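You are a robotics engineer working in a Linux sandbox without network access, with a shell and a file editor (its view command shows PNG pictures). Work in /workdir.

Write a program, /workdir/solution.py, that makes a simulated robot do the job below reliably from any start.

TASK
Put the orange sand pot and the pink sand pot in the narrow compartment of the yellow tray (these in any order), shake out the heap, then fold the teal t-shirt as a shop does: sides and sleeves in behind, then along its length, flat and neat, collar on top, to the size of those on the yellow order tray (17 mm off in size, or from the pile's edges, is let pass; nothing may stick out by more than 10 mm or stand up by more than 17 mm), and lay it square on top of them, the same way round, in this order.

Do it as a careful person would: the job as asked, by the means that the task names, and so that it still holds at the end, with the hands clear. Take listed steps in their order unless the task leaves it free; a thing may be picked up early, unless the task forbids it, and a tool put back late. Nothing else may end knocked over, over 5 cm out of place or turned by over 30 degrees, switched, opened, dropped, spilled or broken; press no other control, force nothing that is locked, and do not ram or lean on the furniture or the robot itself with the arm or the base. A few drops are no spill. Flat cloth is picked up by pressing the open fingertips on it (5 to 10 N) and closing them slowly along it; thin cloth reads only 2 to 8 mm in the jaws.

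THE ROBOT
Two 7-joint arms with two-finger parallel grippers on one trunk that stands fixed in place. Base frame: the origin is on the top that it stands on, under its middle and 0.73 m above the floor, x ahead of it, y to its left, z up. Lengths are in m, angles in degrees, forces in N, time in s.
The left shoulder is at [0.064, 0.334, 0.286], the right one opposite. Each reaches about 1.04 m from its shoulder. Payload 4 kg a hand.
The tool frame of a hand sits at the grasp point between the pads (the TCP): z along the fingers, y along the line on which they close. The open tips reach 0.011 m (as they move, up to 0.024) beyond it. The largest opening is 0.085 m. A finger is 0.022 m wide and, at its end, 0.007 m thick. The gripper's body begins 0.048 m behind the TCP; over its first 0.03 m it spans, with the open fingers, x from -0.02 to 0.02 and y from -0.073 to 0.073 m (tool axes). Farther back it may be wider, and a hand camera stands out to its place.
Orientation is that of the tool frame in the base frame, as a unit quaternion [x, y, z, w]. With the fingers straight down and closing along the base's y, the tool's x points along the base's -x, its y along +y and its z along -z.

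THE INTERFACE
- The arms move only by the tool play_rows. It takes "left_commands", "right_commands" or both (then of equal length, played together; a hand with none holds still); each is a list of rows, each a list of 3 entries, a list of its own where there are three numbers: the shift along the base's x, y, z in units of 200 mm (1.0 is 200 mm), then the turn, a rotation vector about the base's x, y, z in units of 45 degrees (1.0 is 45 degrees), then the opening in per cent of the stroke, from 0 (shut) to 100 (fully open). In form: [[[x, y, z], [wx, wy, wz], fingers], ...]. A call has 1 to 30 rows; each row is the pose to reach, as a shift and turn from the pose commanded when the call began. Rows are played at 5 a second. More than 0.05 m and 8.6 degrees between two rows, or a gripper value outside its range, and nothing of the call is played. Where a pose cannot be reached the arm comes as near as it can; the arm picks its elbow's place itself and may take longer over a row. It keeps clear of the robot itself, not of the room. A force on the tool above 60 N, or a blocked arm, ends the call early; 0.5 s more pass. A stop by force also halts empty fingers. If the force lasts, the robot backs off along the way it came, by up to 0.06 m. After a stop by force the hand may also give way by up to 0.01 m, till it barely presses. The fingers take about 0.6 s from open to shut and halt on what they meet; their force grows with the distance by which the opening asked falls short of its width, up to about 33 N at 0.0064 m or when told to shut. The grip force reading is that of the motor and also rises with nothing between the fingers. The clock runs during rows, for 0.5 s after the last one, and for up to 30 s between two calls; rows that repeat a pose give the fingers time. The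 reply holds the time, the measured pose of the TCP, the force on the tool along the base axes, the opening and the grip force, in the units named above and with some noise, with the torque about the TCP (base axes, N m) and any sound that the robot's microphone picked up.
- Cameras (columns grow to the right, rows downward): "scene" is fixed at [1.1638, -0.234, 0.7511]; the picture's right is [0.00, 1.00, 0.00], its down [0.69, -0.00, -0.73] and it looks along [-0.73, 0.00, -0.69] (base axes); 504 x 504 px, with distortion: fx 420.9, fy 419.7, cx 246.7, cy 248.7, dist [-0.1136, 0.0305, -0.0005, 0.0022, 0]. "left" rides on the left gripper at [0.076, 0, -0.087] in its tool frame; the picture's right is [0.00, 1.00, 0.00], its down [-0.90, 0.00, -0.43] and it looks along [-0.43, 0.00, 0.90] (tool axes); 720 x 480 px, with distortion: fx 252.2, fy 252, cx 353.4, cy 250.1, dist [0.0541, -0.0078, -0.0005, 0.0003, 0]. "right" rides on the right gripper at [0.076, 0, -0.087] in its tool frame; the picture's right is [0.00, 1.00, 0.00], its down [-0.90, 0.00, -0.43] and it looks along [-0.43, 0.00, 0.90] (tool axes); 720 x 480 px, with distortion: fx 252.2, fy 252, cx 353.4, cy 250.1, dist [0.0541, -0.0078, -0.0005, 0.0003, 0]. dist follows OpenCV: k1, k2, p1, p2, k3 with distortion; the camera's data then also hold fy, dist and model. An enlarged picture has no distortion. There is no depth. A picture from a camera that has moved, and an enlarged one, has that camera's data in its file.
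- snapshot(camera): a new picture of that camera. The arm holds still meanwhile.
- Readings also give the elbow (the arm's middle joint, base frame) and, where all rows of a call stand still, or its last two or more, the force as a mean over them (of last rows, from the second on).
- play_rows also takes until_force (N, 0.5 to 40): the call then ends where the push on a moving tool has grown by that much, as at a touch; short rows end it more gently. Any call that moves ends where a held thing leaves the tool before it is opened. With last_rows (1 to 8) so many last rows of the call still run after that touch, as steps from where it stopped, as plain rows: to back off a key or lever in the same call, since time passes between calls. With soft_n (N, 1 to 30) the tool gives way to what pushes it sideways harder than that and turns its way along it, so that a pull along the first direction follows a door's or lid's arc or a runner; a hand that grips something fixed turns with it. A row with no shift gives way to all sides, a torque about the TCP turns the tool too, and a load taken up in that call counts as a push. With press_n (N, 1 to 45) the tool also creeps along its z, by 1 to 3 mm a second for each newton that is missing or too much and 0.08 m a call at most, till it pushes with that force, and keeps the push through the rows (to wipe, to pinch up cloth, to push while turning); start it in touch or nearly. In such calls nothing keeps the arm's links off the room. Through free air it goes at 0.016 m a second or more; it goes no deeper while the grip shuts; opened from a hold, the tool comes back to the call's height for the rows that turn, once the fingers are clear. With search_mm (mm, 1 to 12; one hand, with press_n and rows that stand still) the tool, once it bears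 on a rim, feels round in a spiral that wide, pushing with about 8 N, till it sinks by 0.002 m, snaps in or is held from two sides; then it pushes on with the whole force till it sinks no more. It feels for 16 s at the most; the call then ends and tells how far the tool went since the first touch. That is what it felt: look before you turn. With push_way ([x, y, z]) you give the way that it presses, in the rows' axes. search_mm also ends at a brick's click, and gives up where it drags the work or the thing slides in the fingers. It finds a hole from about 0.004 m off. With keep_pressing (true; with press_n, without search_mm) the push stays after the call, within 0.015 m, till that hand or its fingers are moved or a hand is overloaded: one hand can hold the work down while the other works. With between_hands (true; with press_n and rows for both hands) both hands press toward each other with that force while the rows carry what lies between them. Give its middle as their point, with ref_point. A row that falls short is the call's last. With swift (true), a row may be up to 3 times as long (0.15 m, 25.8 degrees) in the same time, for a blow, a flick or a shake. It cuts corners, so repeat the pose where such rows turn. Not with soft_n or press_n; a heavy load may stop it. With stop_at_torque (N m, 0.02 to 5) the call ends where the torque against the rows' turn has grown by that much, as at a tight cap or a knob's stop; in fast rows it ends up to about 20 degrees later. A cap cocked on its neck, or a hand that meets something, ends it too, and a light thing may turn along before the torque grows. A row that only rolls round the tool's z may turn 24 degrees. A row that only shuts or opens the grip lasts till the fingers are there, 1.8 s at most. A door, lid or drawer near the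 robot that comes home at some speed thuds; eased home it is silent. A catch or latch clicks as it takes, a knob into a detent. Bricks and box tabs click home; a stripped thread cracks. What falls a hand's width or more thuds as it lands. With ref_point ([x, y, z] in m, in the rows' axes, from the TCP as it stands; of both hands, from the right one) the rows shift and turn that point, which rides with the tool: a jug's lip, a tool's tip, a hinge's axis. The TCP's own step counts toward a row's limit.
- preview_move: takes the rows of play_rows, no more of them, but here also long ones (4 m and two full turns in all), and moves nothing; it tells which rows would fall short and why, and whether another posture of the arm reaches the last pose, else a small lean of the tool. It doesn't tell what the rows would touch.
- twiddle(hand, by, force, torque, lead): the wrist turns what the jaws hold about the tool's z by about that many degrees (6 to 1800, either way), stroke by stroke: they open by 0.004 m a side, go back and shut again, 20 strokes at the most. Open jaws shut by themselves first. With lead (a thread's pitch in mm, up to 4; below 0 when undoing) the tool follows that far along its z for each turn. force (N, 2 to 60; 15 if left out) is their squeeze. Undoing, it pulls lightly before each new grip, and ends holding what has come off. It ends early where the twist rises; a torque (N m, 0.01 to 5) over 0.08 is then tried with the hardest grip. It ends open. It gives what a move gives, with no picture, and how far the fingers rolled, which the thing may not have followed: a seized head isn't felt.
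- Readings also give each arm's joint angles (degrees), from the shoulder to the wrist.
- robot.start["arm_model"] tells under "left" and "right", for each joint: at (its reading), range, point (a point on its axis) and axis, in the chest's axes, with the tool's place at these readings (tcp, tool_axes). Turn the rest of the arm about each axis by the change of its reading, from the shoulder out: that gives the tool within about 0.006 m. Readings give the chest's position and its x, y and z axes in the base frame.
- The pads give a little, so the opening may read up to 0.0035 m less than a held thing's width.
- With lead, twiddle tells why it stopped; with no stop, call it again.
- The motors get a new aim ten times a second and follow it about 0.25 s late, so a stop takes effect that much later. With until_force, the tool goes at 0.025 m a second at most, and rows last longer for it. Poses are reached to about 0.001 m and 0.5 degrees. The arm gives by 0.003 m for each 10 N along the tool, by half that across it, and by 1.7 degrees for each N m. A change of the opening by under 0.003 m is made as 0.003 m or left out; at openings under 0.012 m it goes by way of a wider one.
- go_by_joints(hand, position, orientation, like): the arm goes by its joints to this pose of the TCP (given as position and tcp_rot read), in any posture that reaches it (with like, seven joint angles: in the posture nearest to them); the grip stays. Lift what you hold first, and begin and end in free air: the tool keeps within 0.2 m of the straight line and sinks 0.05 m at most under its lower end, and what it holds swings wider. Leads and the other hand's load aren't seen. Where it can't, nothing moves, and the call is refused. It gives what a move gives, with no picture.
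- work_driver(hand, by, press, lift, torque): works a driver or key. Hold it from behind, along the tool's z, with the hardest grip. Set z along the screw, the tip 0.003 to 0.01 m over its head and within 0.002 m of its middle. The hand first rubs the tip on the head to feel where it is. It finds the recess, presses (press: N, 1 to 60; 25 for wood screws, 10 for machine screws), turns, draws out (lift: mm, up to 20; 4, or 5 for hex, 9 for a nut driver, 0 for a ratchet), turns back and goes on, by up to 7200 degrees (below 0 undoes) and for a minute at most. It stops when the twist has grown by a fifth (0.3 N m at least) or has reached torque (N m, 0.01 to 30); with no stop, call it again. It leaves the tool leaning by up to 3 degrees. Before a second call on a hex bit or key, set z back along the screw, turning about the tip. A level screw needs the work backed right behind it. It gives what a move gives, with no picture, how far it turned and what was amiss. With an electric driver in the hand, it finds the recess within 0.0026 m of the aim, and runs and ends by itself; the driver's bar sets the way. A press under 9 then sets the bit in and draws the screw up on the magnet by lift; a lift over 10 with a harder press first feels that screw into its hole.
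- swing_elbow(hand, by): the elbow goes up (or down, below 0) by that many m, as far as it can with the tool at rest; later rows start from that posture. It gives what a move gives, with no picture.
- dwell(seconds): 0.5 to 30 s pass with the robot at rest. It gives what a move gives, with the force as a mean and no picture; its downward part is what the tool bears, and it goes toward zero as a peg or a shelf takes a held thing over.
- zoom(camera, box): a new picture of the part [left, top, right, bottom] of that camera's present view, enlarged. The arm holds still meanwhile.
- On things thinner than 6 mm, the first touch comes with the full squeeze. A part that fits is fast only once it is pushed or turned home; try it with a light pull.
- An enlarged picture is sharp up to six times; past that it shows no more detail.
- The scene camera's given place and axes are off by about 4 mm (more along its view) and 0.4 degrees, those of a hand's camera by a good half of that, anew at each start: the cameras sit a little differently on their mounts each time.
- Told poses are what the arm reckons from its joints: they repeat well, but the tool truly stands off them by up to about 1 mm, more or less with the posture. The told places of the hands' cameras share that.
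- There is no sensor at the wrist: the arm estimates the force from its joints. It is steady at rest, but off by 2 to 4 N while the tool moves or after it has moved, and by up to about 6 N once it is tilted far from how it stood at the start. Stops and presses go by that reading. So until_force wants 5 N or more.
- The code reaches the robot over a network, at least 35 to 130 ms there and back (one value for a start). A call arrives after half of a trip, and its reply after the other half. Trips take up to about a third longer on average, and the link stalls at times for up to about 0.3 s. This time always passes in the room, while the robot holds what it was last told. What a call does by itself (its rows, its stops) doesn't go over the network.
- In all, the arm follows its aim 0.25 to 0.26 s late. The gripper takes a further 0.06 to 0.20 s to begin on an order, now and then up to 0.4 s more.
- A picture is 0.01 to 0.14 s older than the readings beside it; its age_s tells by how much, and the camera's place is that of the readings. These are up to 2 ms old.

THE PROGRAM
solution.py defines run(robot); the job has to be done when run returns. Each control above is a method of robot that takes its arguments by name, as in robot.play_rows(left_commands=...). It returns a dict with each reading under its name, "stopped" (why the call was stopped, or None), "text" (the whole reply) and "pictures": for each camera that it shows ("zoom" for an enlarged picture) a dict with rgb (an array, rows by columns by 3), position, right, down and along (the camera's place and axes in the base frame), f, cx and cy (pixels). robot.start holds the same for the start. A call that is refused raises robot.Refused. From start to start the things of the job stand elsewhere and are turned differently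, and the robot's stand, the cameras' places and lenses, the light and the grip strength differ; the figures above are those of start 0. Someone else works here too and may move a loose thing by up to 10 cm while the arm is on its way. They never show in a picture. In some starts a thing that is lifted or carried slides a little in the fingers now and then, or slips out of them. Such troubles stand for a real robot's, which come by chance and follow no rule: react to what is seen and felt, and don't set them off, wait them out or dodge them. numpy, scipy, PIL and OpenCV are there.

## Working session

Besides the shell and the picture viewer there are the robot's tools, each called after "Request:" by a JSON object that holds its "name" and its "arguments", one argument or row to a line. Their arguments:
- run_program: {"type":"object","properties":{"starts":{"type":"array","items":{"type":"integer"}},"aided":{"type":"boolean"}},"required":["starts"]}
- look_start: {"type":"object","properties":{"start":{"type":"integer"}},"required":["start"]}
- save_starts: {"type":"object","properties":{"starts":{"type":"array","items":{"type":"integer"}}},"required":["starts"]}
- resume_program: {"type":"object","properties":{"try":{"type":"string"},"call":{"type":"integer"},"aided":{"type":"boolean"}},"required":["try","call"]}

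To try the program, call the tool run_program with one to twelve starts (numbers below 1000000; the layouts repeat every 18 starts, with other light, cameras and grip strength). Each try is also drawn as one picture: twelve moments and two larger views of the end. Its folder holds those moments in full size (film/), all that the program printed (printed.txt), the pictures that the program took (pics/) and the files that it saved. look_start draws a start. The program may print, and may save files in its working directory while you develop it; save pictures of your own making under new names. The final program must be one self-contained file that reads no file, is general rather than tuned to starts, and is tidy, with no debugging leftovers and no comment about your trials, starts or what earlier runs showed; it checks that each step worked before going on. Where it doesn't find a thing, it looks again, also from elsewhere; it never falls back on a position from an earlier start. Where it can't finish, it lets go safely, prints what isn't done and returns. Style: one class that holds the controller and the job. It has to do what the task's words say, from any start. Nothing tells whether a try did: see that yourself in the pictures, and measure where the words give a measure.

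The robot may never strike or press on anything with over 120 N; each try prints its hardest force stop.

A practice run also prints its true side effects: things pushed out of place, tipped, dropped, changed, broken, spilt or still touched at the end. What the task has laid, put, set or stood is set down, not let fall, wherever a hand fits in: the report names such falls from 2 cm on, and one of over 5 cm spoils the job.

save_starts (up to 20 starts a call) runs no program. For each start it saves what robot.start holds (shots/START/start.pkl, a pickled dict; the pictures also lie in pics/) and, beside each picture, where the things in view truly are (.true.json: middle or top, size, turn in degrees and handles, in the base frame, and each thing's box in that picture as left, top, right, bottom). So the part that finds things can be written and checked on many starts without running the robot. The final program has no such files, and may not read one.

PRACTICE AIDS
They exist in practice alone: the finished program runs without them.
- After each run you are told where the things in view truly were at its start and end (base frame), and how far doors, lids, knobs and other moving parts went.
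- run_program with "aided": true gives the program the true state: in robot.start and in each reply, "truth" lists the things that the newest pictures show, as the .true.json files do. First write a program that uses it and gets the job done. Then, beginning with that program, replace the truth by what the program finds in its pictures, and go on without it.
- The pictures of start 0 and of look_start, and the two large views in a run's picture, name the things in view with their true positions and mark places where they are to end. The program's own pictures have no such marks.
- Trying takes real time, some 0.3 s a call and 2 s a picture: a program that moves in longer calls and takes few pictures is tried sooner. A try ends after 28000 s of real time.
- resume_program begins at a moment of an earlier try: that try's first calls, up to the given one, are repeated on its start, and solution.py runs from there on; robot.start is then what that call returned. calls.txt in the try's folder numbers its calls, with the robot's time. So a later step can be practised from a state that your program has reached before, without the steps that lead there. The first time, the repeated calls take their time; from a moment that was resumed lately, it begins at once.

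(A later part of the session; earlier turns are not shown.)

```bash
cd /workdir/dev; cat main.py
```

```text
"""Put the sand pots away, shake out the t-shirt, fold it and lay it on the pile.

Places on the table are complex numbers x + iy in the base frame. Places on the shirt are
complex too: the way down from the collar + i times the way across from its middle.
A hand's pose is [place of the fingertips, their height, yaw, lean, opening].
"""
from types import SimpleNamespace

import cv2
import numpy as np
from scipy.spatial.transform import Rotation

SIDE = {'left': 1, 'right': -1}
OTHER = {'left': 'right', 'right': 'left'}
SHOULDER = {'left': 0.064 + 0.334j, 'right': 0.064 - 0.334j}
SHOULDER_Z, UPPER_ARM, FOREARM, HAND, TIP = 0.286, 0.421, 0.314, 0.3335, 0.024
POSE_KEYS = ('at', 'z', 'yaw', 'lean', 'grip')

HALF_OUTLINE = np.array([0.012, 0.010 + 0.025j, 0.054j, 0.012 + 0.064j, 0.048 + 0.138j, 0.085 + 0.200j,
                         0.126 + 0.249j, 0.198 + 0.200j, 0.186 + 0.162j, 0.437 + 0.158j])
OUTLINE = np.r_[HALF_OUTLINE, HALF_OUTLINE[:0:-1].conj()]
BODY = OUTLINE[np.abs(OUTLINE.imag) < 0.17]
HEM_CORNER = HALF_OUTLINE[-1]
LENGTH = HEM_CORNER.real
GRIPS = {'hem': (HEM_CORNER, -0.707 - 0.707j, 0.024), 'shoulders': (0.044 + 0.13j, 0.912 - 0.41j, 0.018)}

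POT, TRAY_RIM, TRAY_FLOOR, NARROW_FROM_END, PILE_EDGE, PILE_TOP = 0.044, 0.016, 0.004, 0.045, 0.033, 0.046

CELL, MAP_CORNER, MAP_SHAPE = 0.002, -0.02 - 0.50j, (520, 500)
STRIP_TOP = 0.39 + 0.30j
STROKE, PINCH, FRICTION = 0.085, 40, 0.6
RIDGE = PINCH / 100 * STROKE / 2


class Failed(Exception):
    """The job cannot go on."""


class Slipped(Exception):
    """A step with the cloth went wrong, and may be tried again."""


def unit(v):
    return v / (np.abs(v) + 1e-12)


def degrees(v):
    return np.degrees(np.angle(v))


def cells(places, cell=CELL):
    q = (np.asarray(places) - MAP_CORNER) / cell
    return np.stack([q.imag, q.real], -1)


def places(pixels):
    pixels = np.asarray(pixels, float).reshape(-1, 2)
    return MAP_CORNER + (pixels[:, 1] + 1j * pixels[:, 0]) * CELL


def disc(radius):
    return cv2.getStructuringElement(cv2.MORPH_ELLIPSE, (2 * radius + 1, 2 * radius + 1))


class Job:
    def __init__(self, robot):
        self.robot = robot
        self.now = robot.start
        self.grip = {hand: 100.0 for hand in SIDE}
        self.wood = {}
        self.tray = self.pile = None

    # ---------------------------------------------------------------- moving

    @staticmethod
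    def rotation(yaw, lean):
        swing = Rotation.from_rotvec(np.radians([lean.imag, -lean.real, 0]))
        return swing * Rotation.from_euler('z', yaw.real, degrees=True) * Rotation.from_quat([0, 1, 0, 0])

    def tool(self, pose):
        turn = self.rotation(pose[2], pose[3])
        return np.array([pose[0].real, pose[0].imag, pose[1].real]) - turn.apply([0, 0, TIP]), turn

    def pose(self, hand):
        turn = Rotation.from_quat(self.now[hand + '_tcp_rot'])
        x, y, z = turn.apply([0, 0, 1])
        tip = np.array(self.now[hand + '_position']) + TIP * np.array([x, y, z])
        at = complex(tip[0], tip[1])
        lean = unit(complex(x, y)) * np.degrees(np.arccos(np.clip(-z, -1, 1)))
        yaw = -np.degrees((self.rotation(0, lean).inv() * turn).as_rotvec()[2])
        bearing = degrees(at - SHOULDER[hand])
        return np.array([at, tip[2], (yaw - bearing) % 360 + bearing, lean, self.grip[hand]])

    def holds(self, *hands):
        return all(0.0008 < self.now[hand + '_finger_gap'] < 0.02 for hand in hands)

    @staticmethod
    def within_reach(hand, pose):
        """The pose, leant as little as the arm needs to get there."""
        at, z, lean = pose[0], pose[1].real, pose[3]
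        leans = lean + unit(at - SHOULDER[hand]) * np.array(sorted(np.arange(-45, 90, 0.5), key=abs))
        tilt = np.radians(np.abs(leans))
        sideways = unit(leans) * np.sin(tilt)
        wrist = at - HAND * sideways - SHOULDER[hand]
        rise = z + HAND * np.cos(tilt) - SHOULDER_Z
        span = np.hypot(np.abs(wrist), rise)
        slope = np.arctan2(rise, np.abs(wrist)) - np.arccos(
            np.clip((FOREARM ** 2 + span ** 2 - UPPER_ARM ** 2) / (2 * FOREARM * span), -1, 1))
        bend = np.cos(slope) * (sideways / unit(wrist)).real - np.sin(slope) * np.cos(tilt)
        fine = (span > 0.254) & (span < 0.712) & (bend > np.cos(np.radians(109)))
        least = np.argmax(fine)
        bearing = degrees(wrist[least])
        return np.array([at, z, np.clip(pose[2].real, bearing + 10, bearing + 350), leans[least], pose[4]])

    def rows_between(self, start, end, step, turn):
        count = max(1, int(max(abs(end[hand][0] - start[hand][0]) for hand in end) / step))
        while count < 150:
            rows = {hand: [start[hand] + (end[hand] - start[hand]) * k / count for k in range(count + 1)] for hand in end}
            rows = {hand: [r[0]] + [self.within_reach(hand, p) for p in r[1:-1]] + [r[-1]] for hand, r in rows.items()}
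            tools = [[self.tool(p) for p in r] for r in rows.values()]
            if all(np.linalg.norm(b[0] - a[0]) <= step and np.degrees((b[1] * a[1].inv()).magnitude()) <= turn
                   for t in tools for a, b in zip(t, t[1:])):
                return {hand: r[1:] for hand, r in rows.items()}
            count += 1 + count // 12
        raise Failed('there is no smooth way for the arms')

    def move(self, *legs, step=0.047, rest=0, **options):
        """Play legs of the form {hand: {pose key: value}} in one go. True if the hands got there."""
        hands = [hand for hand in SIDE if any(hand in leg for leg in legs)]
        turn = 8.0
        if options.get('swift'):
            step, turn = 0.14, 24.0
        poses = {hand: self.pose(hand) for hand in hands}
        tracks = {hand: [pose] for hand, pose in poses.items()}
        for leg in legs:
            goals = {}
            for hand in hands:
                wish = leg.get(hand, {})
                goal = np.array([wish.get(key, value) for key, value in zip(POSE_KEYS, poses[hand])], complex)
                if 'at' in wish:
                    goal[3] = wish.get('lean', 0)
                goals[hand] = self.within_reach(hand, goal) if 'at' in wish or 'z' in wish else goal
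            for hand, rows in self.rows_between(poses, goals, leg.get('step', step), turn).items():
                tracks[hand] += rows
            poses = goals
        tracks = {hand: track + track[-1:] * rest for hand, track in tracks.items()}
        for first in range(0, len(tracks[hands[0]]) - 1, 30):
            commands = {hand + '_commands': self.commands(track[first:first + 31]) for hand, track in tracks.items()}
            self.now = self.robot.play_rows(**commands, **options)
            self.grip.update({hand: commands[hand + '_commands'][-1][2] for hand in hands})
            if self.now['stopped']:
                return False
        return all(np.linalg.norm((self.pose(hand) - poses[hand])[:2]) < 0.012 for hand in hands)

    def commands(self, track):
        origin, facing = self.tool(track[0])
        rows, last = [], np.zeros(3)
        for pose in track[1:]:
            place, turn = self.tool(pose)
            short = (turn * facing.inv()).as_rotvec()
            long = short * (1 - 2 * np.pi / max(np.linalg.norm(short), 1e-9))
            last = min(short, long, key=lambda v: np.linalg.norm(v - last))
            rows.append([((place - origin) / 0.2).tolist(), (np.degrees(last) / 45).tolist(),
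                         float(np.clip(pose[4].real, 0, 100))])
        return rows

    def ready(self, hand, yaw):
        """Go by the joints to a posture with the elbow on top, from which rows reach the whole table."""
        at, yaw = 0.45 + 0.27j * SIDE[hand], np.clip(yaw, 25, 335)
        bearing = degrees(at - SHOULDER[hand])
        like = [-SIDE[hand] * bearing, 13, 0, 93, 0, 75, SIDE[hand] * (180 + bearing - yaw)]
        self.now = self.robot.go_by_joints(hand=hand, position=[at.real, at.imag, 0.3], like=[float(q) for q in like],
                                           orientation=self.rotation(yaw, 0).as_quat().tolist())

    @staticmethod
    def aside(hand):
        return {hand: dict(at=0.40 + 0.34j * SIDE[hand], z=0.2)}

    @staticmethod
    def yaw_margin(hand, at, yaw):
        """Degrees that the wrist can still turn either way."""
        return 175 - abs(yaw - degrees(at - SHOULDER[hand]) - 180)

    def yaw_for(self, hand, at, closing):
        return max((degrees(closing) + 90 + 180 * k for k in (-1, 0, 1, 2)), key=lambda yaw: self.yaw_margin(hand, at, yaw))

    @staticmethod
    def share(a, b):
        """Give two places to the hands so that the arms stay farthest apart."""
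        def room(pair):
            arms = [SHOULDER[hand] + (at - SHOULDER[hand]) * np.linspace(0, 1, 25) for hand, at in zip(SIDE, pair)]
            return np.abs(arms[0][:, None] - arms[1]).min()
        return ('left', 'right') if room((a, b)) > room((b, a)) else ('right', 'left')

    def pair(self, middle, axis, z, **more):
        return {hand: dict(at=middle + side * axis / 2, z=z, **{k: v[hand] for k, v in more.items()})
                for hand, side in SIDE.items()}

    def swing(self, middle, axis, z, yaws, leans=None, start=None):
        """Legs that take both hands to middle +- axis / 2, turning them about each other."""
        start = start or {hand: dict(zip(POSE_KEYS, self.pose(hand))) for hand in SIDE}
        left, right = start['left'], start['right']
        middle0, axis0 = (left['at'] + right['at']) / 2, left['at'] - right['at']
        change = np.log(axis / axis0)
        leans = leans or {hand: 0 for hand in SIDE}
        return [self.pair(middle0 + f * (middle - middle0), axis0 * np.exp(f * change), left['z'] + f * (z - left['z']),
                          yaw={hand: (1 - f) * start[hand]['yaw'] + f * yaws[hand] for hand in SIDE},
                          lean={hand: (1 - f) * start[hand].get('lean', 0) + f * leans[hand] for hand in SIDE})
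                for f in np.linspace(0, 1, 2 + int(abs(change.imag) / 0.26))[1:]]

    @staticmethod
    def laying_curve(length):
        """(way on, height) pairs along which cloth that hangs this far down lies down just taut."""
        heights = length * np.array([0.93, 0.8, 0.55, 0.3, 0.1])
        lying = length + FRICTION * heights - np.sqrt((length + FRICTION * heights) ** 2 - length ** 2 + heights ** 2)
        return [(0.0, length)] + list(zip(lying * (1 + FRICTION * np.arccosh(1 + heights / (FRICTION * lying))), heights))

    # ---------------------------------------------------------------- seeing

    def look(self, hand, at, height=0.43, lean=0.0):
        """A picture of the table round a place, free of the fingers."""
        tilt = np.radians(lean)
        camera = 0.076 * np.cos(tilt) - 0.111 * np.sin(tilt)
        middle = (height + 0.111) * (np.tan(tilt + 0.337) + np.tan(tilt - 0.576)) / 2
        if not self.holds(OTHER[hand]):
            self.move(self.aside(OTHER[hand]))
        self.move({hand: dict(at=at - camera - middle, z=height, yaw=180, lean=lean, grip=100)}, rest=1)
        return self.picture(hand)

    def picture(self, hand):
        """A picture from a hand, its colours balanced so that the table is grey."""
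        camera = self.robot.start['pictures'][hand]
        f, cx, cy = camera['f'], camera['cx'], camera['cy']
        top, bottom = max(0, int(cy - f)), int(cy + 0.12 * f)
        half = 0.75 * (bottom - top)
        picture = self.robot.zoom(camera=hand, box=[int(cx - half), top, int(cx + half), bottom])['pictures']['zoom']
        if hand not in self.wood:
            view = self.top_view(picture, 0)
            colours = view[view[..., 0] > 10]
            self.wood[hand] = np.median(colours / colours[:, :1], axis=0)
        return dict(picture, rgb=picture['rgb'] / self.wood[hand])

    @staticmethod
    def top_view(picture, z):
        """What a picture shows of a level plane, as a map; black where it shows nothing."""
        x, y = np.mgrid[:MAP_SHAPE[0], :MAP_SHAPE[1]] * CELL
        rays = np.stack([x + MAP_CORNER.real, y + MAP_CORNER.imag, np.full(MAP_SHAPE, z)], -1) - picture['position']
        depth = np.maximum(rays @ picture['along'], 1e-3)
        columns = picture['cx'] + picture['f'] * (rays @ picture['right']) / depth
        rows = picture['cy'] + picture['f'] * (rays @ picture['down']) / depth
        rgb = cv2.GaussianBlur(np.asarray(picture['rgb'], np.float32), (0, 0), 0.8)
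        return cv2.remap(rgb, columns.astype(np.float32), rows.astype(np.float32), cv2.INTER_LINEAR)

    @staticmethod
    def teal(view):
        red, green, blue = cv2.split(view)
        return ((green > 1.42 * red) & (blue < 1.7 * green) & (green > 20)).astype(np.uint8)

    @staticmethod
    def largest(mask):
        """The largest patch of a mask, with its holes filled."""
        contours = cv2.findContours(mask, cv2.RETR_EXTERNAL, cv2.CHAIN_APPROX_NONE)[0]
        patch = np.zeros_like(mask)
        return cv2.drawContours(patch, [max(contours, key=cv2.contourArea)], -1, 1, -1) if contours else patch

    @staticmethod
    def paint(canvas, polygon, value, cell=CELL):
        return cv2.fillPoly(canvas, [np.round(cells(polygon, cell) * 16).astype(np.int32)], value, shift=4)

    @staticmethod
    def unfolded(fit, points):
        """Table places of points on the shirt. A fit is [x, y, turn] + [fold's normal, its offset, x, y near it]."""
        return complex(fit[0], fit[1]) + (points - LENGTH / 2) * np.exp(1j * fit[2])

    @staticmethod
    def past_fold(fit, points):
        return ((points - complex(fit[5], fit[6])) / np.exp(1j * fit[3])).real - fit[4]

    def mirrored(self, fit, points):
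        return points - 2 * np.exp(1j * fit[3]) * self.past_fold(fit, points)

    def silhouette(self, fit, shape, cell):
        """The fitted shirt as a map: 1 where it has only a sleeve, 3 where it has its body."""
        canvas = np.zeros(shape, np.uint8)
        for outline, value in ((OUTLINE, 1), (BODY, 3)):
            flat = self.unfolded(fit, outline)
            self.paint(canvas, flat, value, cell)
            if len(fit) > 3:
                self.paint(canvas, self.mirrored(fit, flat), value, cell)
        if len(fit) > 3:
            beyond = complex(fit[5], fit[6]) + np.exp(1j * fit[3]) * (fit[4] + np.array([-1j, 1j, 1 + 1j, 1 - 1j]))
            self.paint(canvas, beyond, 0, cell)
        return canvas

    def best_fit(self, shirt, seeds, count):
        """Refine the most promising seeds. Gives the best (overlap, fit); a hidden sleeve costs little."""
        cloth = shirt.mask[::2, ::2].copy()
        bare = 2 * (shirt.seen[::2, ::2] & (1 - cloth))
        area = cv2.countNonZero(cloth)

        def overlap(fit):
            drawn = self.silhouette(fit, cloth.shape, 2 * CELL)
            both, total, missing = (cv2.countNonZero(m) for m in (drawn & cloth, drawn, drawn & bare))
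            return both / (area + missing + 0.3 * (total - both - missing))

        def refine(fit):
            fit, best = np.array(fit), overlap(fit)
            axes = np.eye(len(fit))[:5] * np.array([1, 1, 5, 5, 1, 0, 0])[:len(fit)]
            ways = list(axes) + [a + sign * b for i, a in enumerate(axes) for b in axes[:i] for sign in (1, -1)]
            for step in (0.012, 0.005, 0.002):
                before = 0
                while best > before:
                    before = best
                    for way in ways:
                        for trial in (fit + step * way, fit - step * way):
                            score = overlap(trial)
                            if score > best:
                                fit, best = trial, score
            return best, fit

        return max(map(refine, sorted(seeds, key=overlap)[-count:]), key=lambda result: result[0])

    def fit_outline(self, shirt):
        """The best (overlap, fit) of the shirt's outline, lying flat or with one fold."""
        middle, turns = shirt.points.mean(), np.radians(np.arange(0, 360, 10))
        fits = [self.best_fit(shirt, [[middle.real, middle.imag, turn] for turn in turns], 4)]
        hull = places(cv2.approxPolyDP(cv2.convexHull(cv2.findNonZero(shirt.mask)), 5, True))
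        for a, b in sorted(zip(hull, np.roll(hull, 1)), key=lambda edge: -abs(edge[0] - edge[1]))[:4]:
            near, normal = (a + b) / 2, 1j * unit(a - b)
            normal *= np.sign(((near - middle) / normal).real)
            local, seeds = (hull - near) / normal, []
            for turn in turns:
                shape = (OUTLINE - LENGTH / 2) * np.exp(1j * turn) / normal
                for along in (local.imag.min() - shape.imag.min(), local.imag.max() - shape.imag.max()):
                    for back in (0, 0.03):
                        at = near + normal * complex(local.real.min() - shape.real.min() - back, along)
                        seeds.append([at.real, at.imag, turn, np.angle(normal), -0.008, near.real, near.imag])
            fits.append(self.best_fit(shirt, seeds, 3))
        return max(fits, key=lambda result: result[0] + 0.03 * (len(result[1]) == 3))

    def shirt_in(self, picture, z):
        view = self.top_view(picture, z)
        seen = (view.sum(-1) > 10).astype(np.uint8)
        size = self.pile.size / 2 + 0.012 + 0.012j
        corners = self.pile.at + self.pile.collar * np.array([size, size.conjugate(), -size, -size.conjugate()])
        for parallax in (0, 0.04):
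            self.paint(seen, corners + parallax * unit(self.pile.at - complex(*picture['position'][:2])), 0)
        teal = self.teal(view) & seen
        mask = cv2.morphologyEx(self.largest(cv2.morphologyEx(teal, cv2.MORPH_CLOSE, disc(2))), cv2.MORPH_OPEN, disc(1))
        if mask.sum() * CELL ** 2 < 0.008:
            return None
        printed = cv2.erode(mask, disc(3)) & (1 - teal) & (view[..., 0] > 0.7 * np.median(view[..., 0][seen > 0]))
        return SimpleNamespace(view=view, mask=mask, seen=seen, points=places(cv2.findNonZero(mask)),
                               printed=places(cv2.findNonZero(printed)) if printed.sum() * CELL ** 2 > 0.0008 else None)

    def see_shirt(self, hand='right', at=0.36 + 0j, z=0.005):
        """Find the shirt on the table, looking again from elsewhere until all of it is in view."""
        others = [0.36 - 0.17j, 0.36 + 0.12j, 0.55 + 0.05j]
        shirt = None
        while others:
            shirt = self.shirt_in(self.look(hand, at), z) or shirt
            if shirt is None:
                at = others.pop(0)
                continue
            cut = cv2.dilate(shirt.mask, disc(2)) & (shirt.view.sum(-1) <= 10)
            if cut.sum() < 30 or len(others) < 3:
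                break
            others.pop()
            at += 0.07 * unit(places(cv2.findNonZero(cut)).mean() - at)
        if shirt is None:
            raise Failed('the t-shirt is nowhere to be seen')
        return shirt

    # ---------------------------------------------------------------- cloth

    def pinch(self, spots, floor=0.0, opening=PINCH):
        """Pinch up cloth. spots: {hand: {at, yaw, inward}}."""
        for hand, spot in spots.items():
            if not self.holds(OTHER[hand]):
                self.ready(hand, spot['yaw'])
        for attempt in range(3):
            spots = {hand: {**spot, 'at': spot['at'] + (0.007 * spot['inward'] if attempt else 0)} for hand, spot in spots.items()}
            above = {hand: dict(spot, z=floor + (0.05 if attempt else 0.11), grip=opening + 8 * attempt) for hand, spot in spots.items()}
            if not (self.move(above) or self.move(above)):
                break
            self.move({hand: dict(spot, z=floor + 0.005) for hand, spot in spots.items()})
            self.move({hand: {} for hand in spots}, rest=2, press_n=7)
            if self.V['quick']:
                self.move({hand: dict(z=self.pose(hand)[1] - 0.0006, grip=0) for hand in spots}, rest=3, press_n=7)
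            else:
                self.move({hand: dict(grip=0) for hand in spots}, press_n=7)
            spots = {hand: spot for hand, spot in spots.items() if not self.holds(hand)}
            if not spots:
                return
        raise Slipped('the cloth could not be pinched up')

    def carry(self, *legs, **options):
        """Move with cloth in hand, and make sure that it is still there."""
        hands = [hand for hand in SIDE if self.grip[hand] == 0]
        self.move(*legs, **options)
        if self.now['stopped'] or not self.holds(*hands):
            raise Slipped('the cloth slipped or caught on the way')

    def release(self, *hands):
        self.move({hand: dict(grip=PINCH) for hand in hands})
        poses = {hand: self.pose(hand) for hand in hands}
        self.move({hand: dict(at=p[0] - 0.09 * unit(p[3]) * np.sin(np.radians(abs(p[3]))), z=p[1] + 0.09, lean=p[3])
                   for hand, p in poses.items()})

    @staticmethod
    def tip_spot(shirt, tip):
        """Where to pinch a tip of the cloth, and the way inward from there."""
        inward = unit(shirt.points[np.abs(shirt.points - tip) < 0.06].mean() - tip)
        return dict(at=shirt.points[np.abs(shirt.points - tip - 0.026 * inward) < 0.016].mean(), inward=inward)

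    def flap_spot(self, shirt):
        """Where to pinch the flap that sticks out most from the bulk of the cloth."""
        depth = cv2.distanceTransform(shirt.mask, cv2.DIST_L2, 5)
        radius = 0.65 * depth.max()
        beyond = (cv2.distanceTransform((depth < radius).astype(np.uint8), cv2.DIST_L2, 5) - radius) * shirt.mask
        beyond[:int(cells(0.11)[1])] = beyond[int(cells(0.64)[1]):] = 0
        flap = self.largest((beyond > min(3, beyond.max() / 2)).astype(np.uint8))
        return self.tip_spot(shirt, places(cv2.minMaxLoc(beyond * flap)[3])[0])

    def shake_out(self, shirt):
        """Take the heap by a tip, draw it out, take its other end too, shake it and lay it down."""
        spot = self.flap_spot(shirt)
        hand = 'left' if 0.27 < abs(spot['at'] - SHOULDER['left']) < 0.66 else 'right'
        other, way = OTHER[hand], 1j * SIDE[hand]
        self.move(self.aside(other))
        self.pinch({hand: dict(spot, yaw=self.yaw_for(hand, spot['at'], spot['inward']))})
        start = 0.37 - 0.25 * way
        self.carry({hand: dict(at=(spot['at'] + 0.37) / 2, z=0.28)}, {hand: dict(at=start, z=0.53)})
        self.carry(*[{hand: dict(at=start + (on + 0.03) * way, z=z)} for on, z in self.laying_curve(0.49)],
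                   {hand: dict(at=start + 0.53 * way, z=0.015)})
        shirt = self.see_shirt(other, 0.36 - 0.08 * way)
        spot = self.tip_spot(shirt, shirt.points[np.argmax(np.abs(shirt.points - self.pose(hand)[0]))])
        self.pinch({other: dict(spot, yaw=self.yaw_for(other, spot['at'], spot['inward']))})
        span = min(abs(self.pose('left')[0] - self.pose('right')[0]), 0.47)
        self.carry(*self.swing(0.46, 1j * span, 0.40, {hand: self.pose(hand)[2] for hand in SIDE}))
        self.carry(*[self.pair(0.46 + ahead, 1j * span, z) for ahead, z in [(0.03, 0.46), (0.03, 0.46), (0, 0.38), (0, 0.38)] * 2],
                   swift=True)
        self.lay(0.26, -1, 1j * span, 0.32, slip=0.04)

    def lay(self, end, way, axis, length, slip=0.02, clear=0.025, level=0.0, **more):
        """Lay down what hangs from both hands, drawing it along a way until the hands are at end."""
        touch = end - way * (length + slip)
        self.carry(self.pair(touch - way * 1.5 * clear, axis, level + length + clear, **more), rest=2)
        legs = [self.pair(touch + way * (on + slip * min(1, 3 * on / length)), axis, level + z, **more)
                for on, z in self.laying_curve(length)]
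        self.carry(*legs, self.pair(end, axis, level + 0.006, **more), step=0.04)
        self.release(*SIDE)

    def grab_spot(self, shirt, fit, point, inward, inset, corner):
        """Where a point of the outline lies, if it can be pinched there alone; else None."""
        flat = self.unfolded(fit, np.array([point, point + inward * inset]))
        if len(fit) > 3:
            other = self.mirrored(fit, flat)
            layers = cv2.pointPolygonTest(cells(self.unfolded(fit, OUTLINE)).astype(np.float32), cells(other[1]).tolist(), True)
            if layers * CELL > -0.02:
                return None
            if self.past_fold(fit, flat[1]) > 0:
                flat = other
        inward = unit(flat[1] - flat[0])
        local = (shirt.points - flat[0]) / inward
        near = local[np.abs(local) < 0.06] if corner else local[(np.abs(local.imag) < 0.008) & (np.abs(local.real) < 0.05)]
        if len(near) < 10 or abs(near.real.min()) > 0.04:
            return None
        edge = near[near.real < near.real.min() + 0.004].mean()
        return dict(at=flat[0] + inward * (edge + inset - 0.002), inward=inward)

    def hang_and_lay(self, shirt, fit, edge):
        """Hang the shirt by its hem or its shoulders and lay it down along x, face up.

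        Gives the fit that it should have then, or None if that edge can't be had.
        """
        point, inward, inset = GRIPS[edge]
        spots = [self.grab_spot(shirt, fit, p, i, inset, edge == 'hem')
                 for p, i in ((point, inward), (np.conj(point), np.conj(inward)))]
        if None in spots:
            return None
        hands = self.share(spots[0]['at'], spots[1]['at'])
        spots = dict(zip(hands, spots))
        held = point + inward * inset
        axis = spots['left']['at'] - spots['right']['at']
        turn, yaws = degrees(1j / axis), {}
        for hand, spot in spots.items():
            twist = (degrees(1j * axis / spot['inward']) + 90) % 180 - 90
            ends = [x + 1j * held.imag * SIDE[hand] for x in (0.15, 0.65)]
            spot['yaw'] = max((degrees(spot['inward']) + 90 + 180 * k for k in (-1, 0, 1, 2)), key=lambda yaw: min(
                [self.yaw_margin(hand, spot['at'], yaw)] + [self.yaw_margin(hand, at, yaw + turn + twist) for at in ends]))
            yaws[hand] = spot['yaw'] + turn + twist
        self.pinch(spots)
        axis = 1j * (2 * held.imag + (self.V['hem'] if edge == 'hem' else 0))
        length = max(held.real, LENGTH - held.real)
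        self.carry(*self.swing(0.40, axis, length + 0.04, yaws), rest=1)
        down = SIDE[hands[0]] * (-1 if shirt.printed is None else 1)
        way = down if edge == 'hem' else -down
        middle = min(0.355, self.tray.near - 0.012 - LENGTH / 2) - (0.035j if way > 0 else 0.01j)
        self.lay(middle + way * (length - LENGTH / 2), way, axis, length, **(dict(slip=0.0, clear=0.015) if way > 0 else {}))
        return [middle.real, middle.imag, np.angle(down)]

    @staticmethod
    def extent(points, origin, way):
        """How far the cloth reaches back and forth along a line."""
        local = (points - origin) / way
        on = local.real[np.abs(local.imag) < 0.004]
        return np.array([on.min() - CELL / 2, on.max() + CELL / 2]) if len(on) else np.zeros(2)

    def lies_open(self, shirt, fit):
        """Whether the shirt lies face up along x, with no part of its body turned under."""
        if len(fit) > 3 or shirt.printed is None or abs(np.sin(fit[2])) > 0.3:
            return False
        down, middle = np.exp(1j * fit[2]), complex(fit[0], fit[1])
        short = [LENGTH - np.interp(abs(across), HALF_OUTLINE.imag[:7], HALF_OUTLINE.real[:7])
                 - np.ptp(self.extent(shirt.points, middle + 1j * across * down, down)) for across in (-0.09, 0, 0.09)]
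        narrow = [2 * HEM_CORNER.imag - np.ptp(self.extent(shirt.points, middle + on * down, 1j * down)) for on in (0.06, 0.16)]
        self.log('open?', np.round(short, 3), np.round(narrow, 3))
        return np.abs(short + narrow).max() < self.V['open'] and ((shirt.printed.mean() - middle) / down).real < 0

    def spread(self):
        """Work the shirt until it lies open. Gives what is seen of it, and its fit."""
        expected, edges, passes = None, ['hem', 'shoulders'], 0
        for attempt in range(self.V['rounds']):
            shirt = self.see_shirt()
            score, fit = self.best_fit(shirt, [expected], 1) if expected else (0, None)
            if score < 0.8:
                score, fit = self.fit_outline(shirt)
            self.note(shirt, score, fit)
            if score > 0.85 and self.lies_open(shirt, fit):
                return shirt, fit
            if attempt == self.V['rounds'] - 1:
                break
            expected = None
            try:
                for edge in edges if score > 0.8 + 0.06 * (len(fit) > 3) and passes < 4 else ():
                    expected = self.hang_and_lay(shirt, fit, edge)
                    if expected:
                        edges, passes = sorted(edges, key=lambda e: e == edge), passes + 1
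                        break
                else:
                    edges, passes = ['hem', 'shoulders'], 0
                    self.shake_out(shirt)
            except Slipped as trouble:
                self.log('slipped', trouble)
                self.let_go()
        raise Failed('the t-shirt would not lie open')

    def let_go(self):
        """Lower whatever the hands hold and open them."""
        hands = [hand for hand in SIDE if self.grip[hand] == 0]
        if hands:
            self.release(*hands)
```

```bash
cd /workdir/dev; cat fold2.py devx.py real.py dry.py ids.py
```

```text
    # ---------------------------------------------------------------- folding

    def fold_sides(self, shirt, fit):
        """Hang the shirt from one side's fold line, and lay it down to and fro, collar to the left.

        The far side goes down first, the middle on top of it, and the near side trails under.
        """
        down, half = np.exp(1j * fit[2]), self.pile.size.imag / 2
        line = self.unfolded(fit, LENGTH / 2 + 1j * (half - 0.012))
        ends = line + down * (self.extent(shirt.points, line, down) + [0.024, -0.02] + 1j * np.array([0.012, 0.008]))
        yaw = degrees(1j * down) % 180 + 90
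        self.pinch({hand: dict(at=at, yaw=yaw, inward=side * down) for (hand, side), at in zip(SIDE.items(), ends)})
        axis = 1j * (abs(ends[0] - ends[1]) + 0.008)
        edge = STRIP_TOP - 0.045j - axis / 2 + half
        self.carry(*self.swing(edge, axis, 0.36, {hand: yaw + degrees(-1j / down) for hand in SIDE}), rest=1)
        self.state('hung')

        def path(hand):
            width = 2 * half - self.V['narrow'][hand == 'right']
            turn = edge + SIDE[hand] * axis / 2 - RIDGE - width
            return [dict(at=turn + on, z=z, lean=lean) for on, z, lean in (
                (0.12, 0.33, 0), (0.01, 0.25, 0), (-0.06, width + 0.01, 0), (0, width, 0),
                (width - 0.065, 0.05, -10), (width - 0.012, 0.035, -20), (width, 0.01, -20))]
        self.carry(*[dict(zip(SIDE, leg)) for leg in zip(*map(path, SIDE))], step=0.035)
        self.state('sides')
        self.release(*SIDE)

    def see_strip(self, at):
        """The shirt with its sides in: the middle of its collar end, the way down, its length and widths."""
        strip = self.see_shirt(at=at, z=0.012)
        top, down = strip.points.mean(), -1j
        for _ in range(3):
            along = ((strip.points - top) / down).real
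            top, length = top + down * (along.min() - CELL / 2), np.ptp(along) + CELL
            depths = np.arange(0.045, length - 0.02, 0.01)
            edges = np.array([self.extent(strip.points, top + depth * down, 1j * down) for depth in depths])
            slope, offset = np.polyfit(depths, edges.mean(1), 1)
            top, down = top + 1j * down * offset, down * unit(1 + 1j * slope)
        strip.top, strip.down, strip.length, strip.widths = top, down, length, np.ptp(edges, axis=1)
        self.note_strip(strip)
        return strip

    def pinch_across(self, strip, depth, opening=PINCH, far='left', apart=0):
        """Pinch both long edges at a depth below the collar. Gives the hands' middle, and the line between them."""
        across, line = 1j * strip.down, strip.top + depth * strip.down
        ends = line + across * (self.extent(strip.points, line, across) + [0.02, -0.02])
        self.pinch({far: dict(at=ends[1], yaw=degrees(across) + 180, inward=-across, lean=-apart * across),
                    OTHER[far]: dict(at=ends[0], yaw=degrees(across) + 180 + 180 * SIDE[far], inward=across, lean=apart * across)},
                   0.004, opening)
        return ends.mean(), SIDE[far] * (ends[1] - ends[0] + 0.004 * across)

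    def turn_hem_under(self, strip, depth, opening):
        """Turn the last few centimetres under, so that the sides never hang free and spring open."""
        middle, axis = self.pinch_across(strip, strip.length - depth, opening)
        free = depth - opening / 100 * STROKE / 2
        self.carry(*[self.pair(middle + on * strip.down, axis, z, lean=dict.fromkeys(SIDE, -tilt * strip.down))
                     for on, z, tilt in ((-0.02, free + 0.02, 0), (-0.005, 0.8 * free, 8), (free - 0.01, 0.026, 20), (free + 0.005, 0.012, 20))], step=0.02)
        self.state('hem under')
        self.side_view(middle, 0.03, 0.16)
        self.release(*SIDE)

    def fold_length(self, strip):
        """Turn the part between the fold line and the tucked hem over like a page."""
        depth = self.pile.size.real + 0.008
        middle, axis = self.pinch_across(strip, depth)
        if self.V['cross'] == 'X1':
            hang = strip.length - depth - RIDGE
            path = [(-0.02, 0.06), (-0.05, hang + 0.005)] + [(on - 0.03, z) for on, z in self.laying_curve(hang)[1:-1]] + [(hang - 0.022, 0.036), (hang - 0.01, 0.016)]
            self.carry(*[self.pair(middle + on * strip.down, axis, z) for on, z in path])
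        else:
            radius = strip.length - depth - RIDGE - 0.01
            arc = radius * (1 - self.V['rho'] * np.exp(-1j * np.radians([25, 55, 90, 120]))) + 0.015j
            path = list(arc) + [2 * radius + on + 1j * z for on, z in ((-0.01, 0.055), (0.023, 0.036), (0.035, 0.016))]
            legs = [self.pair(middle + p.real * strip.down, axis, p.imag) for p in path]
            self.carry(*legs[:3], step=0.03)
            self.side_view(middle + radius * strip.down, 0.05, 0.18)
            self.carry(*legs[3:], step=0.03)
        self.state('folded')
        self.release(*SIDE)

    def lay_on_pile(self, pack):
        """Carry the pack by its open end, and lay it on the pile from its fold on."""
        depth, ridge = self.V['depth'], self.V['carry'] / 100 * STROKE / 2
        middle, axis = self.pinch_across(pack, depth, self.V['carry'], 'right', 7)
        length = pack.length - depth - ridge
        self.carry(self.pair(middle + 0.02 * pack.down, axis, self.pile.top + length + 0.03, lean={'left': 10 - 12j, 'right': -7}), step=0.04)
        self.side_view(middle, 0.13, 0.18)
        turn = -self.pile.collar / pack.down
        end = self.pile.at + (middle - pack.top - pack.down * pack.length / 2) * turn - self.pile.collar * ridge
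        self.lay(end, self.pile.collar, axis * turn, length, slip=0.012, clear=0.015, level=self.pile.top + 0.005,
                 yaw={'left': degrees(self.pile.collar) - 90, 'right': degrees(self.pile.collar) + 90},
                 lean={'left': self.V['lean'], 'right': 0})

    def fold(self, shirt, fit):
        self.fold_sides(shirt, fit)
        strip = self.see_strip(STRIP_TOP - 0.22j)
        self.side_view(strip.top + strip.down * 0.22, 0.01, 0.24)
        whole, depth, opening = strip.length, self.V['d1'], self.V['g1']
        if self.V['cross'] != 'X1':
            for attempt in range(2):
                self.turn_hem_under(strip, depth + 0.02 * attempt, opening)
                strip = self.see_strip(STRIP_TOP - 0.22j)
                if strip.length < whole - 0.03:
                    break
        self.fold_length(strip)
        self.see_tray()
        pack = self.see_strip(STRIP_TOP - 0.44j)
        self.side_view(pack.top + pack.down * 0.11, 0.02, 0.16)
        self.lay_on_pile(pack)


import time, json
class Dev(Job):
    def __init__(self, robot):
        super().__init__(robot)
        self.t0 = time.time(); self.file = open('log.txt', 'w'); self.n = 0
        self.truth = robot.start.get('truth')
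    def log(self, *a):
        print(f'[{self.now["t"]:.1f} {time.time()-self.t0:.0f}s]', *a, file=self.file, flush=True)
    def say(self, *a):
        self.log(*a); print(*a, flush=True)
    def fmt(self, h):
        p = self.pose(h)
        return f"{h[0]} ({p[0].real:.3f},{p[0].imag:.3f},{p[1].real:.4f}) yaw {p[2].real:.0f} lean ({p[3].real:.0f},{p[3].imag:.0f}) gap {self.now[h+'_finger_gap']} F {self.now[h+'_wrist_force']} q {[round(a) for a in self.now[h+'_joint angles']]} el {np.round(self.now[h+'_elbow'],2).tolist()}"
    def state(self, tag):
        for h in SIDE: self.log(' ', tag, self.fmt(h))
    def move(self, *legs, **kw):
        ok = super().move(*legs, **kw)
        hands = [h for h in SIDE if any(h in l for l in legs)]
        if not ok and 'press_n' not in kw or self.now['stopped']:
            self.log('!! SHORT', self.now['stopped'], {h: {k: np.round(v, 3) for k, v in legs[-1].get(h, {}).items()} for h in hands}, self.now['text'][:300].replace('\n', ' '))
        for h in hands: self.log('    ', 'press' if 'press_n' in kw else 'move', self.fmt(h))
        return ok
    def thing(self, name):
        for x in self.truth or []:
            if x['name'] == name: return x
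    def picture(self, hand):
        c = self.robot.start['pictures'][hand]
        real = self.robot
        class Spy:
            start = real.start
            def zoom(s, **k):
                r = real.zoom(**k); self.truth = r.get('truth'); return r
        self.robot = Spy()
        try: p = super().picture(hand)
        finally: self.robot = real
        t = self.thing('teal t-shirt')
        if t: self.log('truth', {k: t[k] for k in ('own_corners', 'neck', 'lies_open', 'top_z')})
        return p
    def save(self, tag, view, crop=True):
        self.n += 1
        im = np.clip(view, 0, 255).astype(np.uint8)
        if crop: im = im[45:345, 70:430]
        im = np.ascontiguousarray(im[:, :, ::-1]); cv2.putText(im, tag, (3, 14), 0, 0.45, (255, 255, 255), 1)
        cv2.imwrite(f'v{self.n:02d}.png', im)
    def colour(self, view):
        return view * self.wood.get('right', 1)
    def note(self, shirt, score, fit):
        t = self.thing('teal t-shirt') or {}
        self.log('fit', round(score, 3), np.round(fit, 3).tolist(), 'face', shirt.printed is not None)
        im = np.ascontiguousarray(self.colour(shirt.view))
        if score > 0.7: cv2.drawContours(im, cv2.findContours(self.silhouette(fit, MAP_SHAPE, CELL), 0, 1)[0], -1, (255, 0, 0), 1)
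        self.save(f"{score:.2f} open {t.get('lies_open')} top {t.get('top_z')}", im)
    def note_strip(self, s):
        t = self.thing('teal t-shirt') or {}
        self.log('strip', np.round(s.top, 3), round(degrees(s.down), 1), 'len', round(s.length, 3), 'widths', np.round(s.widths[::3], 3).tolist())
        self.save(f"L {s.length:.3f} W {s.widths.min():.3f}-{s.widths.max():.3f} top {t.get('top_z')}", self.colour(s.view))
    def tip_spot(self, shirt, tip):
        spot = super().tip_spot(shirt, tip)
        im = np.ascontiguousarray(self.colour(shirt.view)); cv2.circle(im, tuple(cells(spot['at']).astype(int).tolist()), 4, (255, 0, 0), -1)
        self.save('tip', im)
        return spot
    def pinch(self, spots, *a):
        self.log('pinch', {h: np.round(s['at'], 3).item() for h, s in spots.items()}, a)
        super().pinch(spots, *a)
    def hang_and_lay(self, shirt, fit, edge):
        self.log('pass', edge)
        return super().hang_and_lay(shirt, fit, edge)
    def lay(self, end, way, axis, length, **k):
        if length > 0.35: self.side_view(0.4, 0.25, 0.27)
        super().lay(end, way, axis, length, **k)
    def side_view(self, at, z, r):
        p = self.robot.start['pictures']['scene']
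        d = np.array([at.real, at.imag, z]) - p['position']; k = d @ p['along']
        u = p['cx'] + p['f'] * (d @ p['right']) / k; v = p['cy'] + p['f'] * (d @ p['down']) / k; r = p['f'] * r / k
        try: self.robot.zoom(camera='scene', box=[int(max(0, u - r)), int(max(0, v - r)), int(min(504, u + r)), int(min(504, v + r))])
        except self.robot.Refused: pass
    def final(self, tag):
        self.look('right', self.pile.at - 0.06j, 0.30, 12)
        p = self.look('right', self.pile.at + 0.03j, 0.30, 12)
        t = self.thing('teal t-shirt') or {}
        self.log(tag, t)
        im = np.ascontiguousarray(self.colour(self.top_view(p, 0.06)))
        c = np.array([1 + 1j, 1 - 1j, -1 - 1j, -1 + 1j]); z = self.pile.size / 2
        cv2.polylines(im, [np.round(cells(self.pile.at + self.pile.collar * (c.real * z.real + 1j * c.imag * z.imag))).astype(np.int32)], True, (255, 0, 0))
        self.save(f"{tag} top {t.get('top_z')}", cv2.resize(im[300:450, 110:290], None, fx=2, fy=2), False)
        self.side_view(self.pile.at, 0.06, 0.17)
    def pat(self):
        legs = []
        for a in (-0.095, 0.085):
            for b in (-0.07, 0.07):
                at = self.pile.at + self.pile.collar * complex(a, b)
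                legs += [{'right': dict(at=at, z=0.125, yaw=degrees(self.pile.collar) + 90, grip=0)}, {'right': dict(z=0.064)}, {'right': dict(z=0.125)}]
        self.move(*legs)
    def true_pile(self):
        N = [t for t in self.robot.start['truth'] if t['name'].startswith('narrow')][0]
        v = 1j * np.exp(1j * np.radians(N['yaw']))
        self.pile = SimpleNamespace(at=complex(*N['top'][:2]) + 0.178 * v, collar=v, size=0.229 + 0.189j, top=0.046)
        self.tray = SimpleNamespace(near=0.564, at=self.pile.at - 0.04j)

class Dry(Dev):
    def holds(self, *hands): return all(self.grip[h] < 1 for h in hands)
    def move(self, *legs, **kw):
        kw.pop('press_n', None)
        legs = [{h: (dict(w, z=max(np.real(w['z']), self.floor)) if isinstance(w, dict) and 'z' in w else w) for h, w in l.items()} for l in legs]
        return super().move(*legs, **kw)
    def fake(self, mask, printed=0j):
        mask = (mask > 0).astype(np.uint8)
        view = np.full(MAP_SHAPE + (3,), 100, np.float32); view[mask > 0] = (50, 120, 118)
        return SimpleNamespace(view=view, mask=mask, seen=np.ones_like(mask), points=places(cv2.findNonZero(mask)), printed=np.array([printed]))
    def see_shirt(self, hand='right', at=0.36 + 0j, z=0):
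        self.look(hand, at)
        return self.queue.pop(0)
    def see_tray(self): self.look('right', self.tray.at - 0.05, 0.40, 10)
    def side_view(self, *a): pass
    def script(self, k):
        Z = lambda: np.zeros(MAP_SHAPE, np.uint8)
        h = np.array([.35 - .11j, .31 - .08j, .28 - .12j, .24 - .08j, .15 - .13j, .16 - .23j, .28 - .24j, .3 - .16j])
        heap = self.fake(self.paint(Z(), h if k % 2 else 0.487 - 0.322j - h, 1))
        bundle = lambda s: self.fake(self.paint(Z(), np.array([.37 + .27j * s, .43, .39 - .22j * s, .33 - .1j * s]), 1))
        ss = self.fake(self.silhouette([.335, 0, 0 , np.pi, 0, .25, 0], MAP_SHAPE, CELL))
        P = k % 4 == 1
        if P: ss.printed = None
        flat = lambda P, y=0: self.fake(self.silhouette([.335, y, np.pi if P else 0], MAP_SHAPE, CELL), 0.4 if P else 0.28)
        box = lambda a, b: self.fake(self.paint(Z(), np.array([.297 + 1j * a, .483 + 1j * a, .483 + 1j * b, .297 + 1j * b]), 1))
        self.queue = [heap, bundle(1), ss, flat(P, -0.035), box(.3, -.137)] + ([] if self.V['cross'] == 'X1' else [box(.27, -.105)]) + [box(-.04, -.265)]

def variant(me):
    i = ORDER.index(me) if me in ORDER else me % 12
    d1, g1, rho = [(0.065, 65, 0.9), (0.085, 55, 0.9), (0.065, 65, 0.7), (0.085, 55, 0.9), (0.065, 65, 0.9), (0, 0, 0),
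                   (0.085, 55, 0.7), (0.075, 80, 0.9), (0.065, 65, 0.9), (0.085, 40, 0.9), (0, 0, 0), (0.075, 60, 0.8)][i]
    return dict(rounds=5, hem=[-0.005, 0.01][i % 2], open=0.019, quick=i % 4 != 3, narrow=(0.03, 0.044), cross='X3' if d1 else 'X1',
                d1=d1, g1=g1, rho=rho, depth=[0.046, 0.052][i % 3 == 1], carry=[40, 58][i % 3 == 1], lean=16 - 20j)
ORDER = [0, 1, 4, 5, 6, 11, 14, 16, 2, 3, 7, 8]

def run(robot):
    import traceback
    s = Dev(robot)
    me = IDS[tuple(s.thing('orange sand pot')['centre'][:2])]
    s.V = variant(me); s.log(me, s.V)
    try:
        s.ready('right', 180); s.ready('left', 90)
        s.put_pots(); s.log('POTS DONE', s.tray, s.pile)
        shirt, fit = s.spread(); s.log('SPREAD DONE')
        s.fold(shirt, fit); s.log('PILE DONE')
        s.final('laid')
    except Exception:
        s.say(traceback.format_exc()[-300:])
    s.say('done')

def run(robot, floor=0.125):
    s = Dry(robot); s.floor = floor
    me = IDS[tuple(s.thing('orange sand pot')['centre'][:2])]
    s.V = variant(me); s.log(me, s.V)
    s.true_pile(); s.script(me)
    s.ready('right',180); s.ready('left',90)
    shirt, fit = s.spread()
    s.fold(shirt, fit)
    s.say('done')
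IDS = {(0.52, -0.274): 0, (0.499, -0.229): 1, (0.507, -0.277): 2, (0.491, -0.239): 3, (0.517, -0.236): 4, (0.506, -0.22): 5, (0.518, -0.224): 6, (0.5, -0.242): 7, (0.523, -0.281): 8, (0.502, -0.249): 9, (0.504, -0.277): 10, (0.512, -0.262): 11, (0.513, -0.247): 12, (0.496, -0.266): 13, (0.5, -0.237): 14, (0.496, -0.276): 15, (0.5, -0.282): 16, (0.522, -0.239): 17}
```

```bash
cd /workdir; wc -l runs/011_start*/log.txt; tail -3 runs/011_start7/log.txt | cut -c1-220; cat dev/tray.py; cd dev; cat main.py tray.py fold2.py ids.py devx.py real.py > ../solution.py; python3 -c "import ast;ast.parse(open('../solution.py').read())"
```

```text
   153 runs/011_start0/log.txt
   153 runs/011_start1/log.txt
   153 runs/011_start4/log.txt
   153 runs/011_start6/log.txt
   130 runs/011_start7/log.txt
   742 total
[193.7 260s]      move l (0.584,-0.060,0.2153) yaw 2 lean (16,-20) gap 0.034 F [2.1, -0.4, 0.3] q [19, 35, -23, 80, 8, 42, 138] el [0.29, 0.26, 0.63]
[193.7 260s]      move r (0.748,-0.090,0.2156) yaw 182 lean (10,4) gap 0.034 F [-1.3, -2.0, 0.4] q [19, 57, 0, 28, 0, 84, -17] el [0.39, -0.22, 0.52]
[193.7 260s] done

    # ---------------------------------------------------------------- tray and pots

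    @staticmethod
    def blueness(view):
        return np.where(view.sum(-1) > 10, view[..., 2] / (view[..., 0] + 1), 1)

    @staticmethod
    def box(points, way):
        """Middle and size of the box round some points, along a way and across it."""
        local = points / way
        low, high = (complex(f(local.real), f(local.imag)) for f in (np.min, np.max))
        return (low + high) / 2 * way, high - low + CELL * (0.5 + 0.5j)

    def tray_in(self, picture):
        """The tray and the pile on it, if a picture shows all of both."""
        view = self.top_view(picture, TRAY_RIM)
        tray = self.largest((self.blueness(view) < 0.72).astype(np.uint8))
        top = self.teal(self.top_view(picture, PILE_EDGE)) & cv2.dilate(tray, disc(3))
        pile = self.largest(top)
        if pile.sum() * CELL ** 2 < 0.02 or (cv2.dilate(tray, disc(1)) & (view.sum(-1) <= 10)).any():
            return None
        corners = places(cv2.boxPoints(cv2.minAreaRect(cv2.findNonZero(tray))))
        way = unit(max(corners[1:3] - corners[:2], key=abs))
        middle, size = self.box(places(cv2.findNonZero(tray)), way)
        at, extent = self.box(places(cv2.findNonZero(pile)), way)
        way *= np.sign(((at - middle) / way).real)
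        printed = places(cv2.findNonZero(pile & (1 - top))).mean()
        return (SimpleNamespace(at=middle, way=way, size=size, near=corners.real.min(),
                                narrow=middle - way * (size.real / 2 - NARROW_FROM_END)),
                SimpleNamespace(at=at, size=extent, top=PILE_TOP, collar=way * np.sign(((at - printed) / way).real)))

    def lids_in(self, picture):
        """Where a picture shows the white lids of upright pots."""
        view = self.top_view(picture, POT)
        blue = self.blueness(view)
        white = cv2.morphologyEx(((blue > 1.22) & (blue < 1.85)).astype(np.uint8), cv2.MORPH_OPEN, disc(3))
        lids = []
        for contour in cv2.findContours(white, cv2.RETR_LIST, cv2.CHAIN_APPROX_NONE)[0]:
            middle, radius = cv2.minEnclosingCircle(contour)
            if 0.85 < 2 * radius * CELL / POT < 1.25 and cv2.contourArea(contour) > 0.8 * np.pi * radius ** 2:
                lids.append(places(contour).mean())
        return lids

    def see_tray(self):
        """Find the tray and the pile, looking again from elsewhere if need be. Gives the picture."""
        for at in (self.tray.at - 0.05 if self.tray else 0.69 - 0.16j, 0.6 - 0.2j, 0.72 - 0.02j, 0.55 + 0.1j):
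            picture = self.look('right', at, 0.40, 10)
            found = self.tray_in(picture)
            if found:
                self.tray, self.pile = found
                return picture
        raise Failed('the yellow tray with its pile is nowhere to be seen')

    def stowed(self, lid):
        local = (lid - self.tray.narrow) / self.tray.way
        return abs(local.real) < NARROW_FROM_END - 0.02 and abs(local.imag) < self.tray.size.imag / 2 - 0.015

    def put_pots(self):
        for attempt in range(7):
            lids = self.lids_in(self.see_tray())
            stowed = [lid for lid in lids if self.stowed(lid)]
            if len(stowed) == 2:
                return
            loose = [lid for lid in lids if not self.stowed(lid)]
            for at in (0.48 - 0.2j, 0.45 + 0.1j):
                loose = loose or [lid for lid in self.lids_in(self.look('right', at)) if not self.stowed(lid)]
            if not loose:
                raise Failed('a sand pot is nowhere to be seen')
            inward = 1j * self.tray.way * np.sign((1j * self.tray.way).real)
            mouth = self.tray.narrow - inward * (self.tray.size.imag / 2 + POT)
            slot = self.tray.narrow + inward * 0.045 * (-1 if any(((lid - self.tray.narrow) / inward).real > 0 for lid in stowed) else 1)
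            if self.take_pot(min(loose, key=lambda lid: abs(lid - mouth)), inward):
                self.set_pot(mouth, slot, inward)
        raise Failed('the sand pots are not both in the narrow compartment')

    def take_pot(self, at, closing):
        yaw = degrees(closing) + 90
        for attempt in range(3):
            self.move({'right': dict(at=at, z=0.12, yaw=yaw, grip=100)}, rest=1)
            lids = sorted(self.lids_in(self.picture('right')), key=lambda lid: abs(lid - at))
            if not lids or self.stowed(lids[0]):
                return False
            moved, at = abs(lids[0] - at), lids[0]
            if moved < 0.012:
                break
        if any(abs(lid - at) < 0.11 and abs(((lid - at) / closing).imag) < 0.04 for lid in lids[1:]):
            yaw += 90
        self.move({'right': dict(at=at, z=POT + 0.015, yaw=yaw, grip=90)})
        if self.move({'right': dict(at=at, z=0.011)}, until_force=15):
            self.move({'right': dict(grip=0)})
            if abs(self.now['right_finger_gap'] - POT) < 0.006:
                return True
        self.move({'right': dict(grip=90)})
        self.move({'right': dict(z=0.12)})
        return False

    def set_pot(self, mouth, slot, along):
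        """Carry the pot just clear of the rim into the compartment, and set it down."""
        grasp = self.pose('right')[1].real
        self.move({'right': dict(z=grasp + 0.006)}, {'right': dict(at=mouth, z=grasp + 0.008, yaw=degrees(along) + 90)},
                  {'right': dict(z=grasp + TRAY_RIM + 0.009)}, step=0.03)
        if self.now['right_finger_gap'] > POT / 2:
            self.move({'right': dict(at=slot)}, step=0.03)
        if self.now['right_finger_gap'] > POT / 2:
            self.move({'right': dict(z=grasp + TRAY_FLOOR - 0.001)}, until_force=15)
        self.move({'right': dict(grip=72)})
        self.move({'right': dict(z=0.12)})
```

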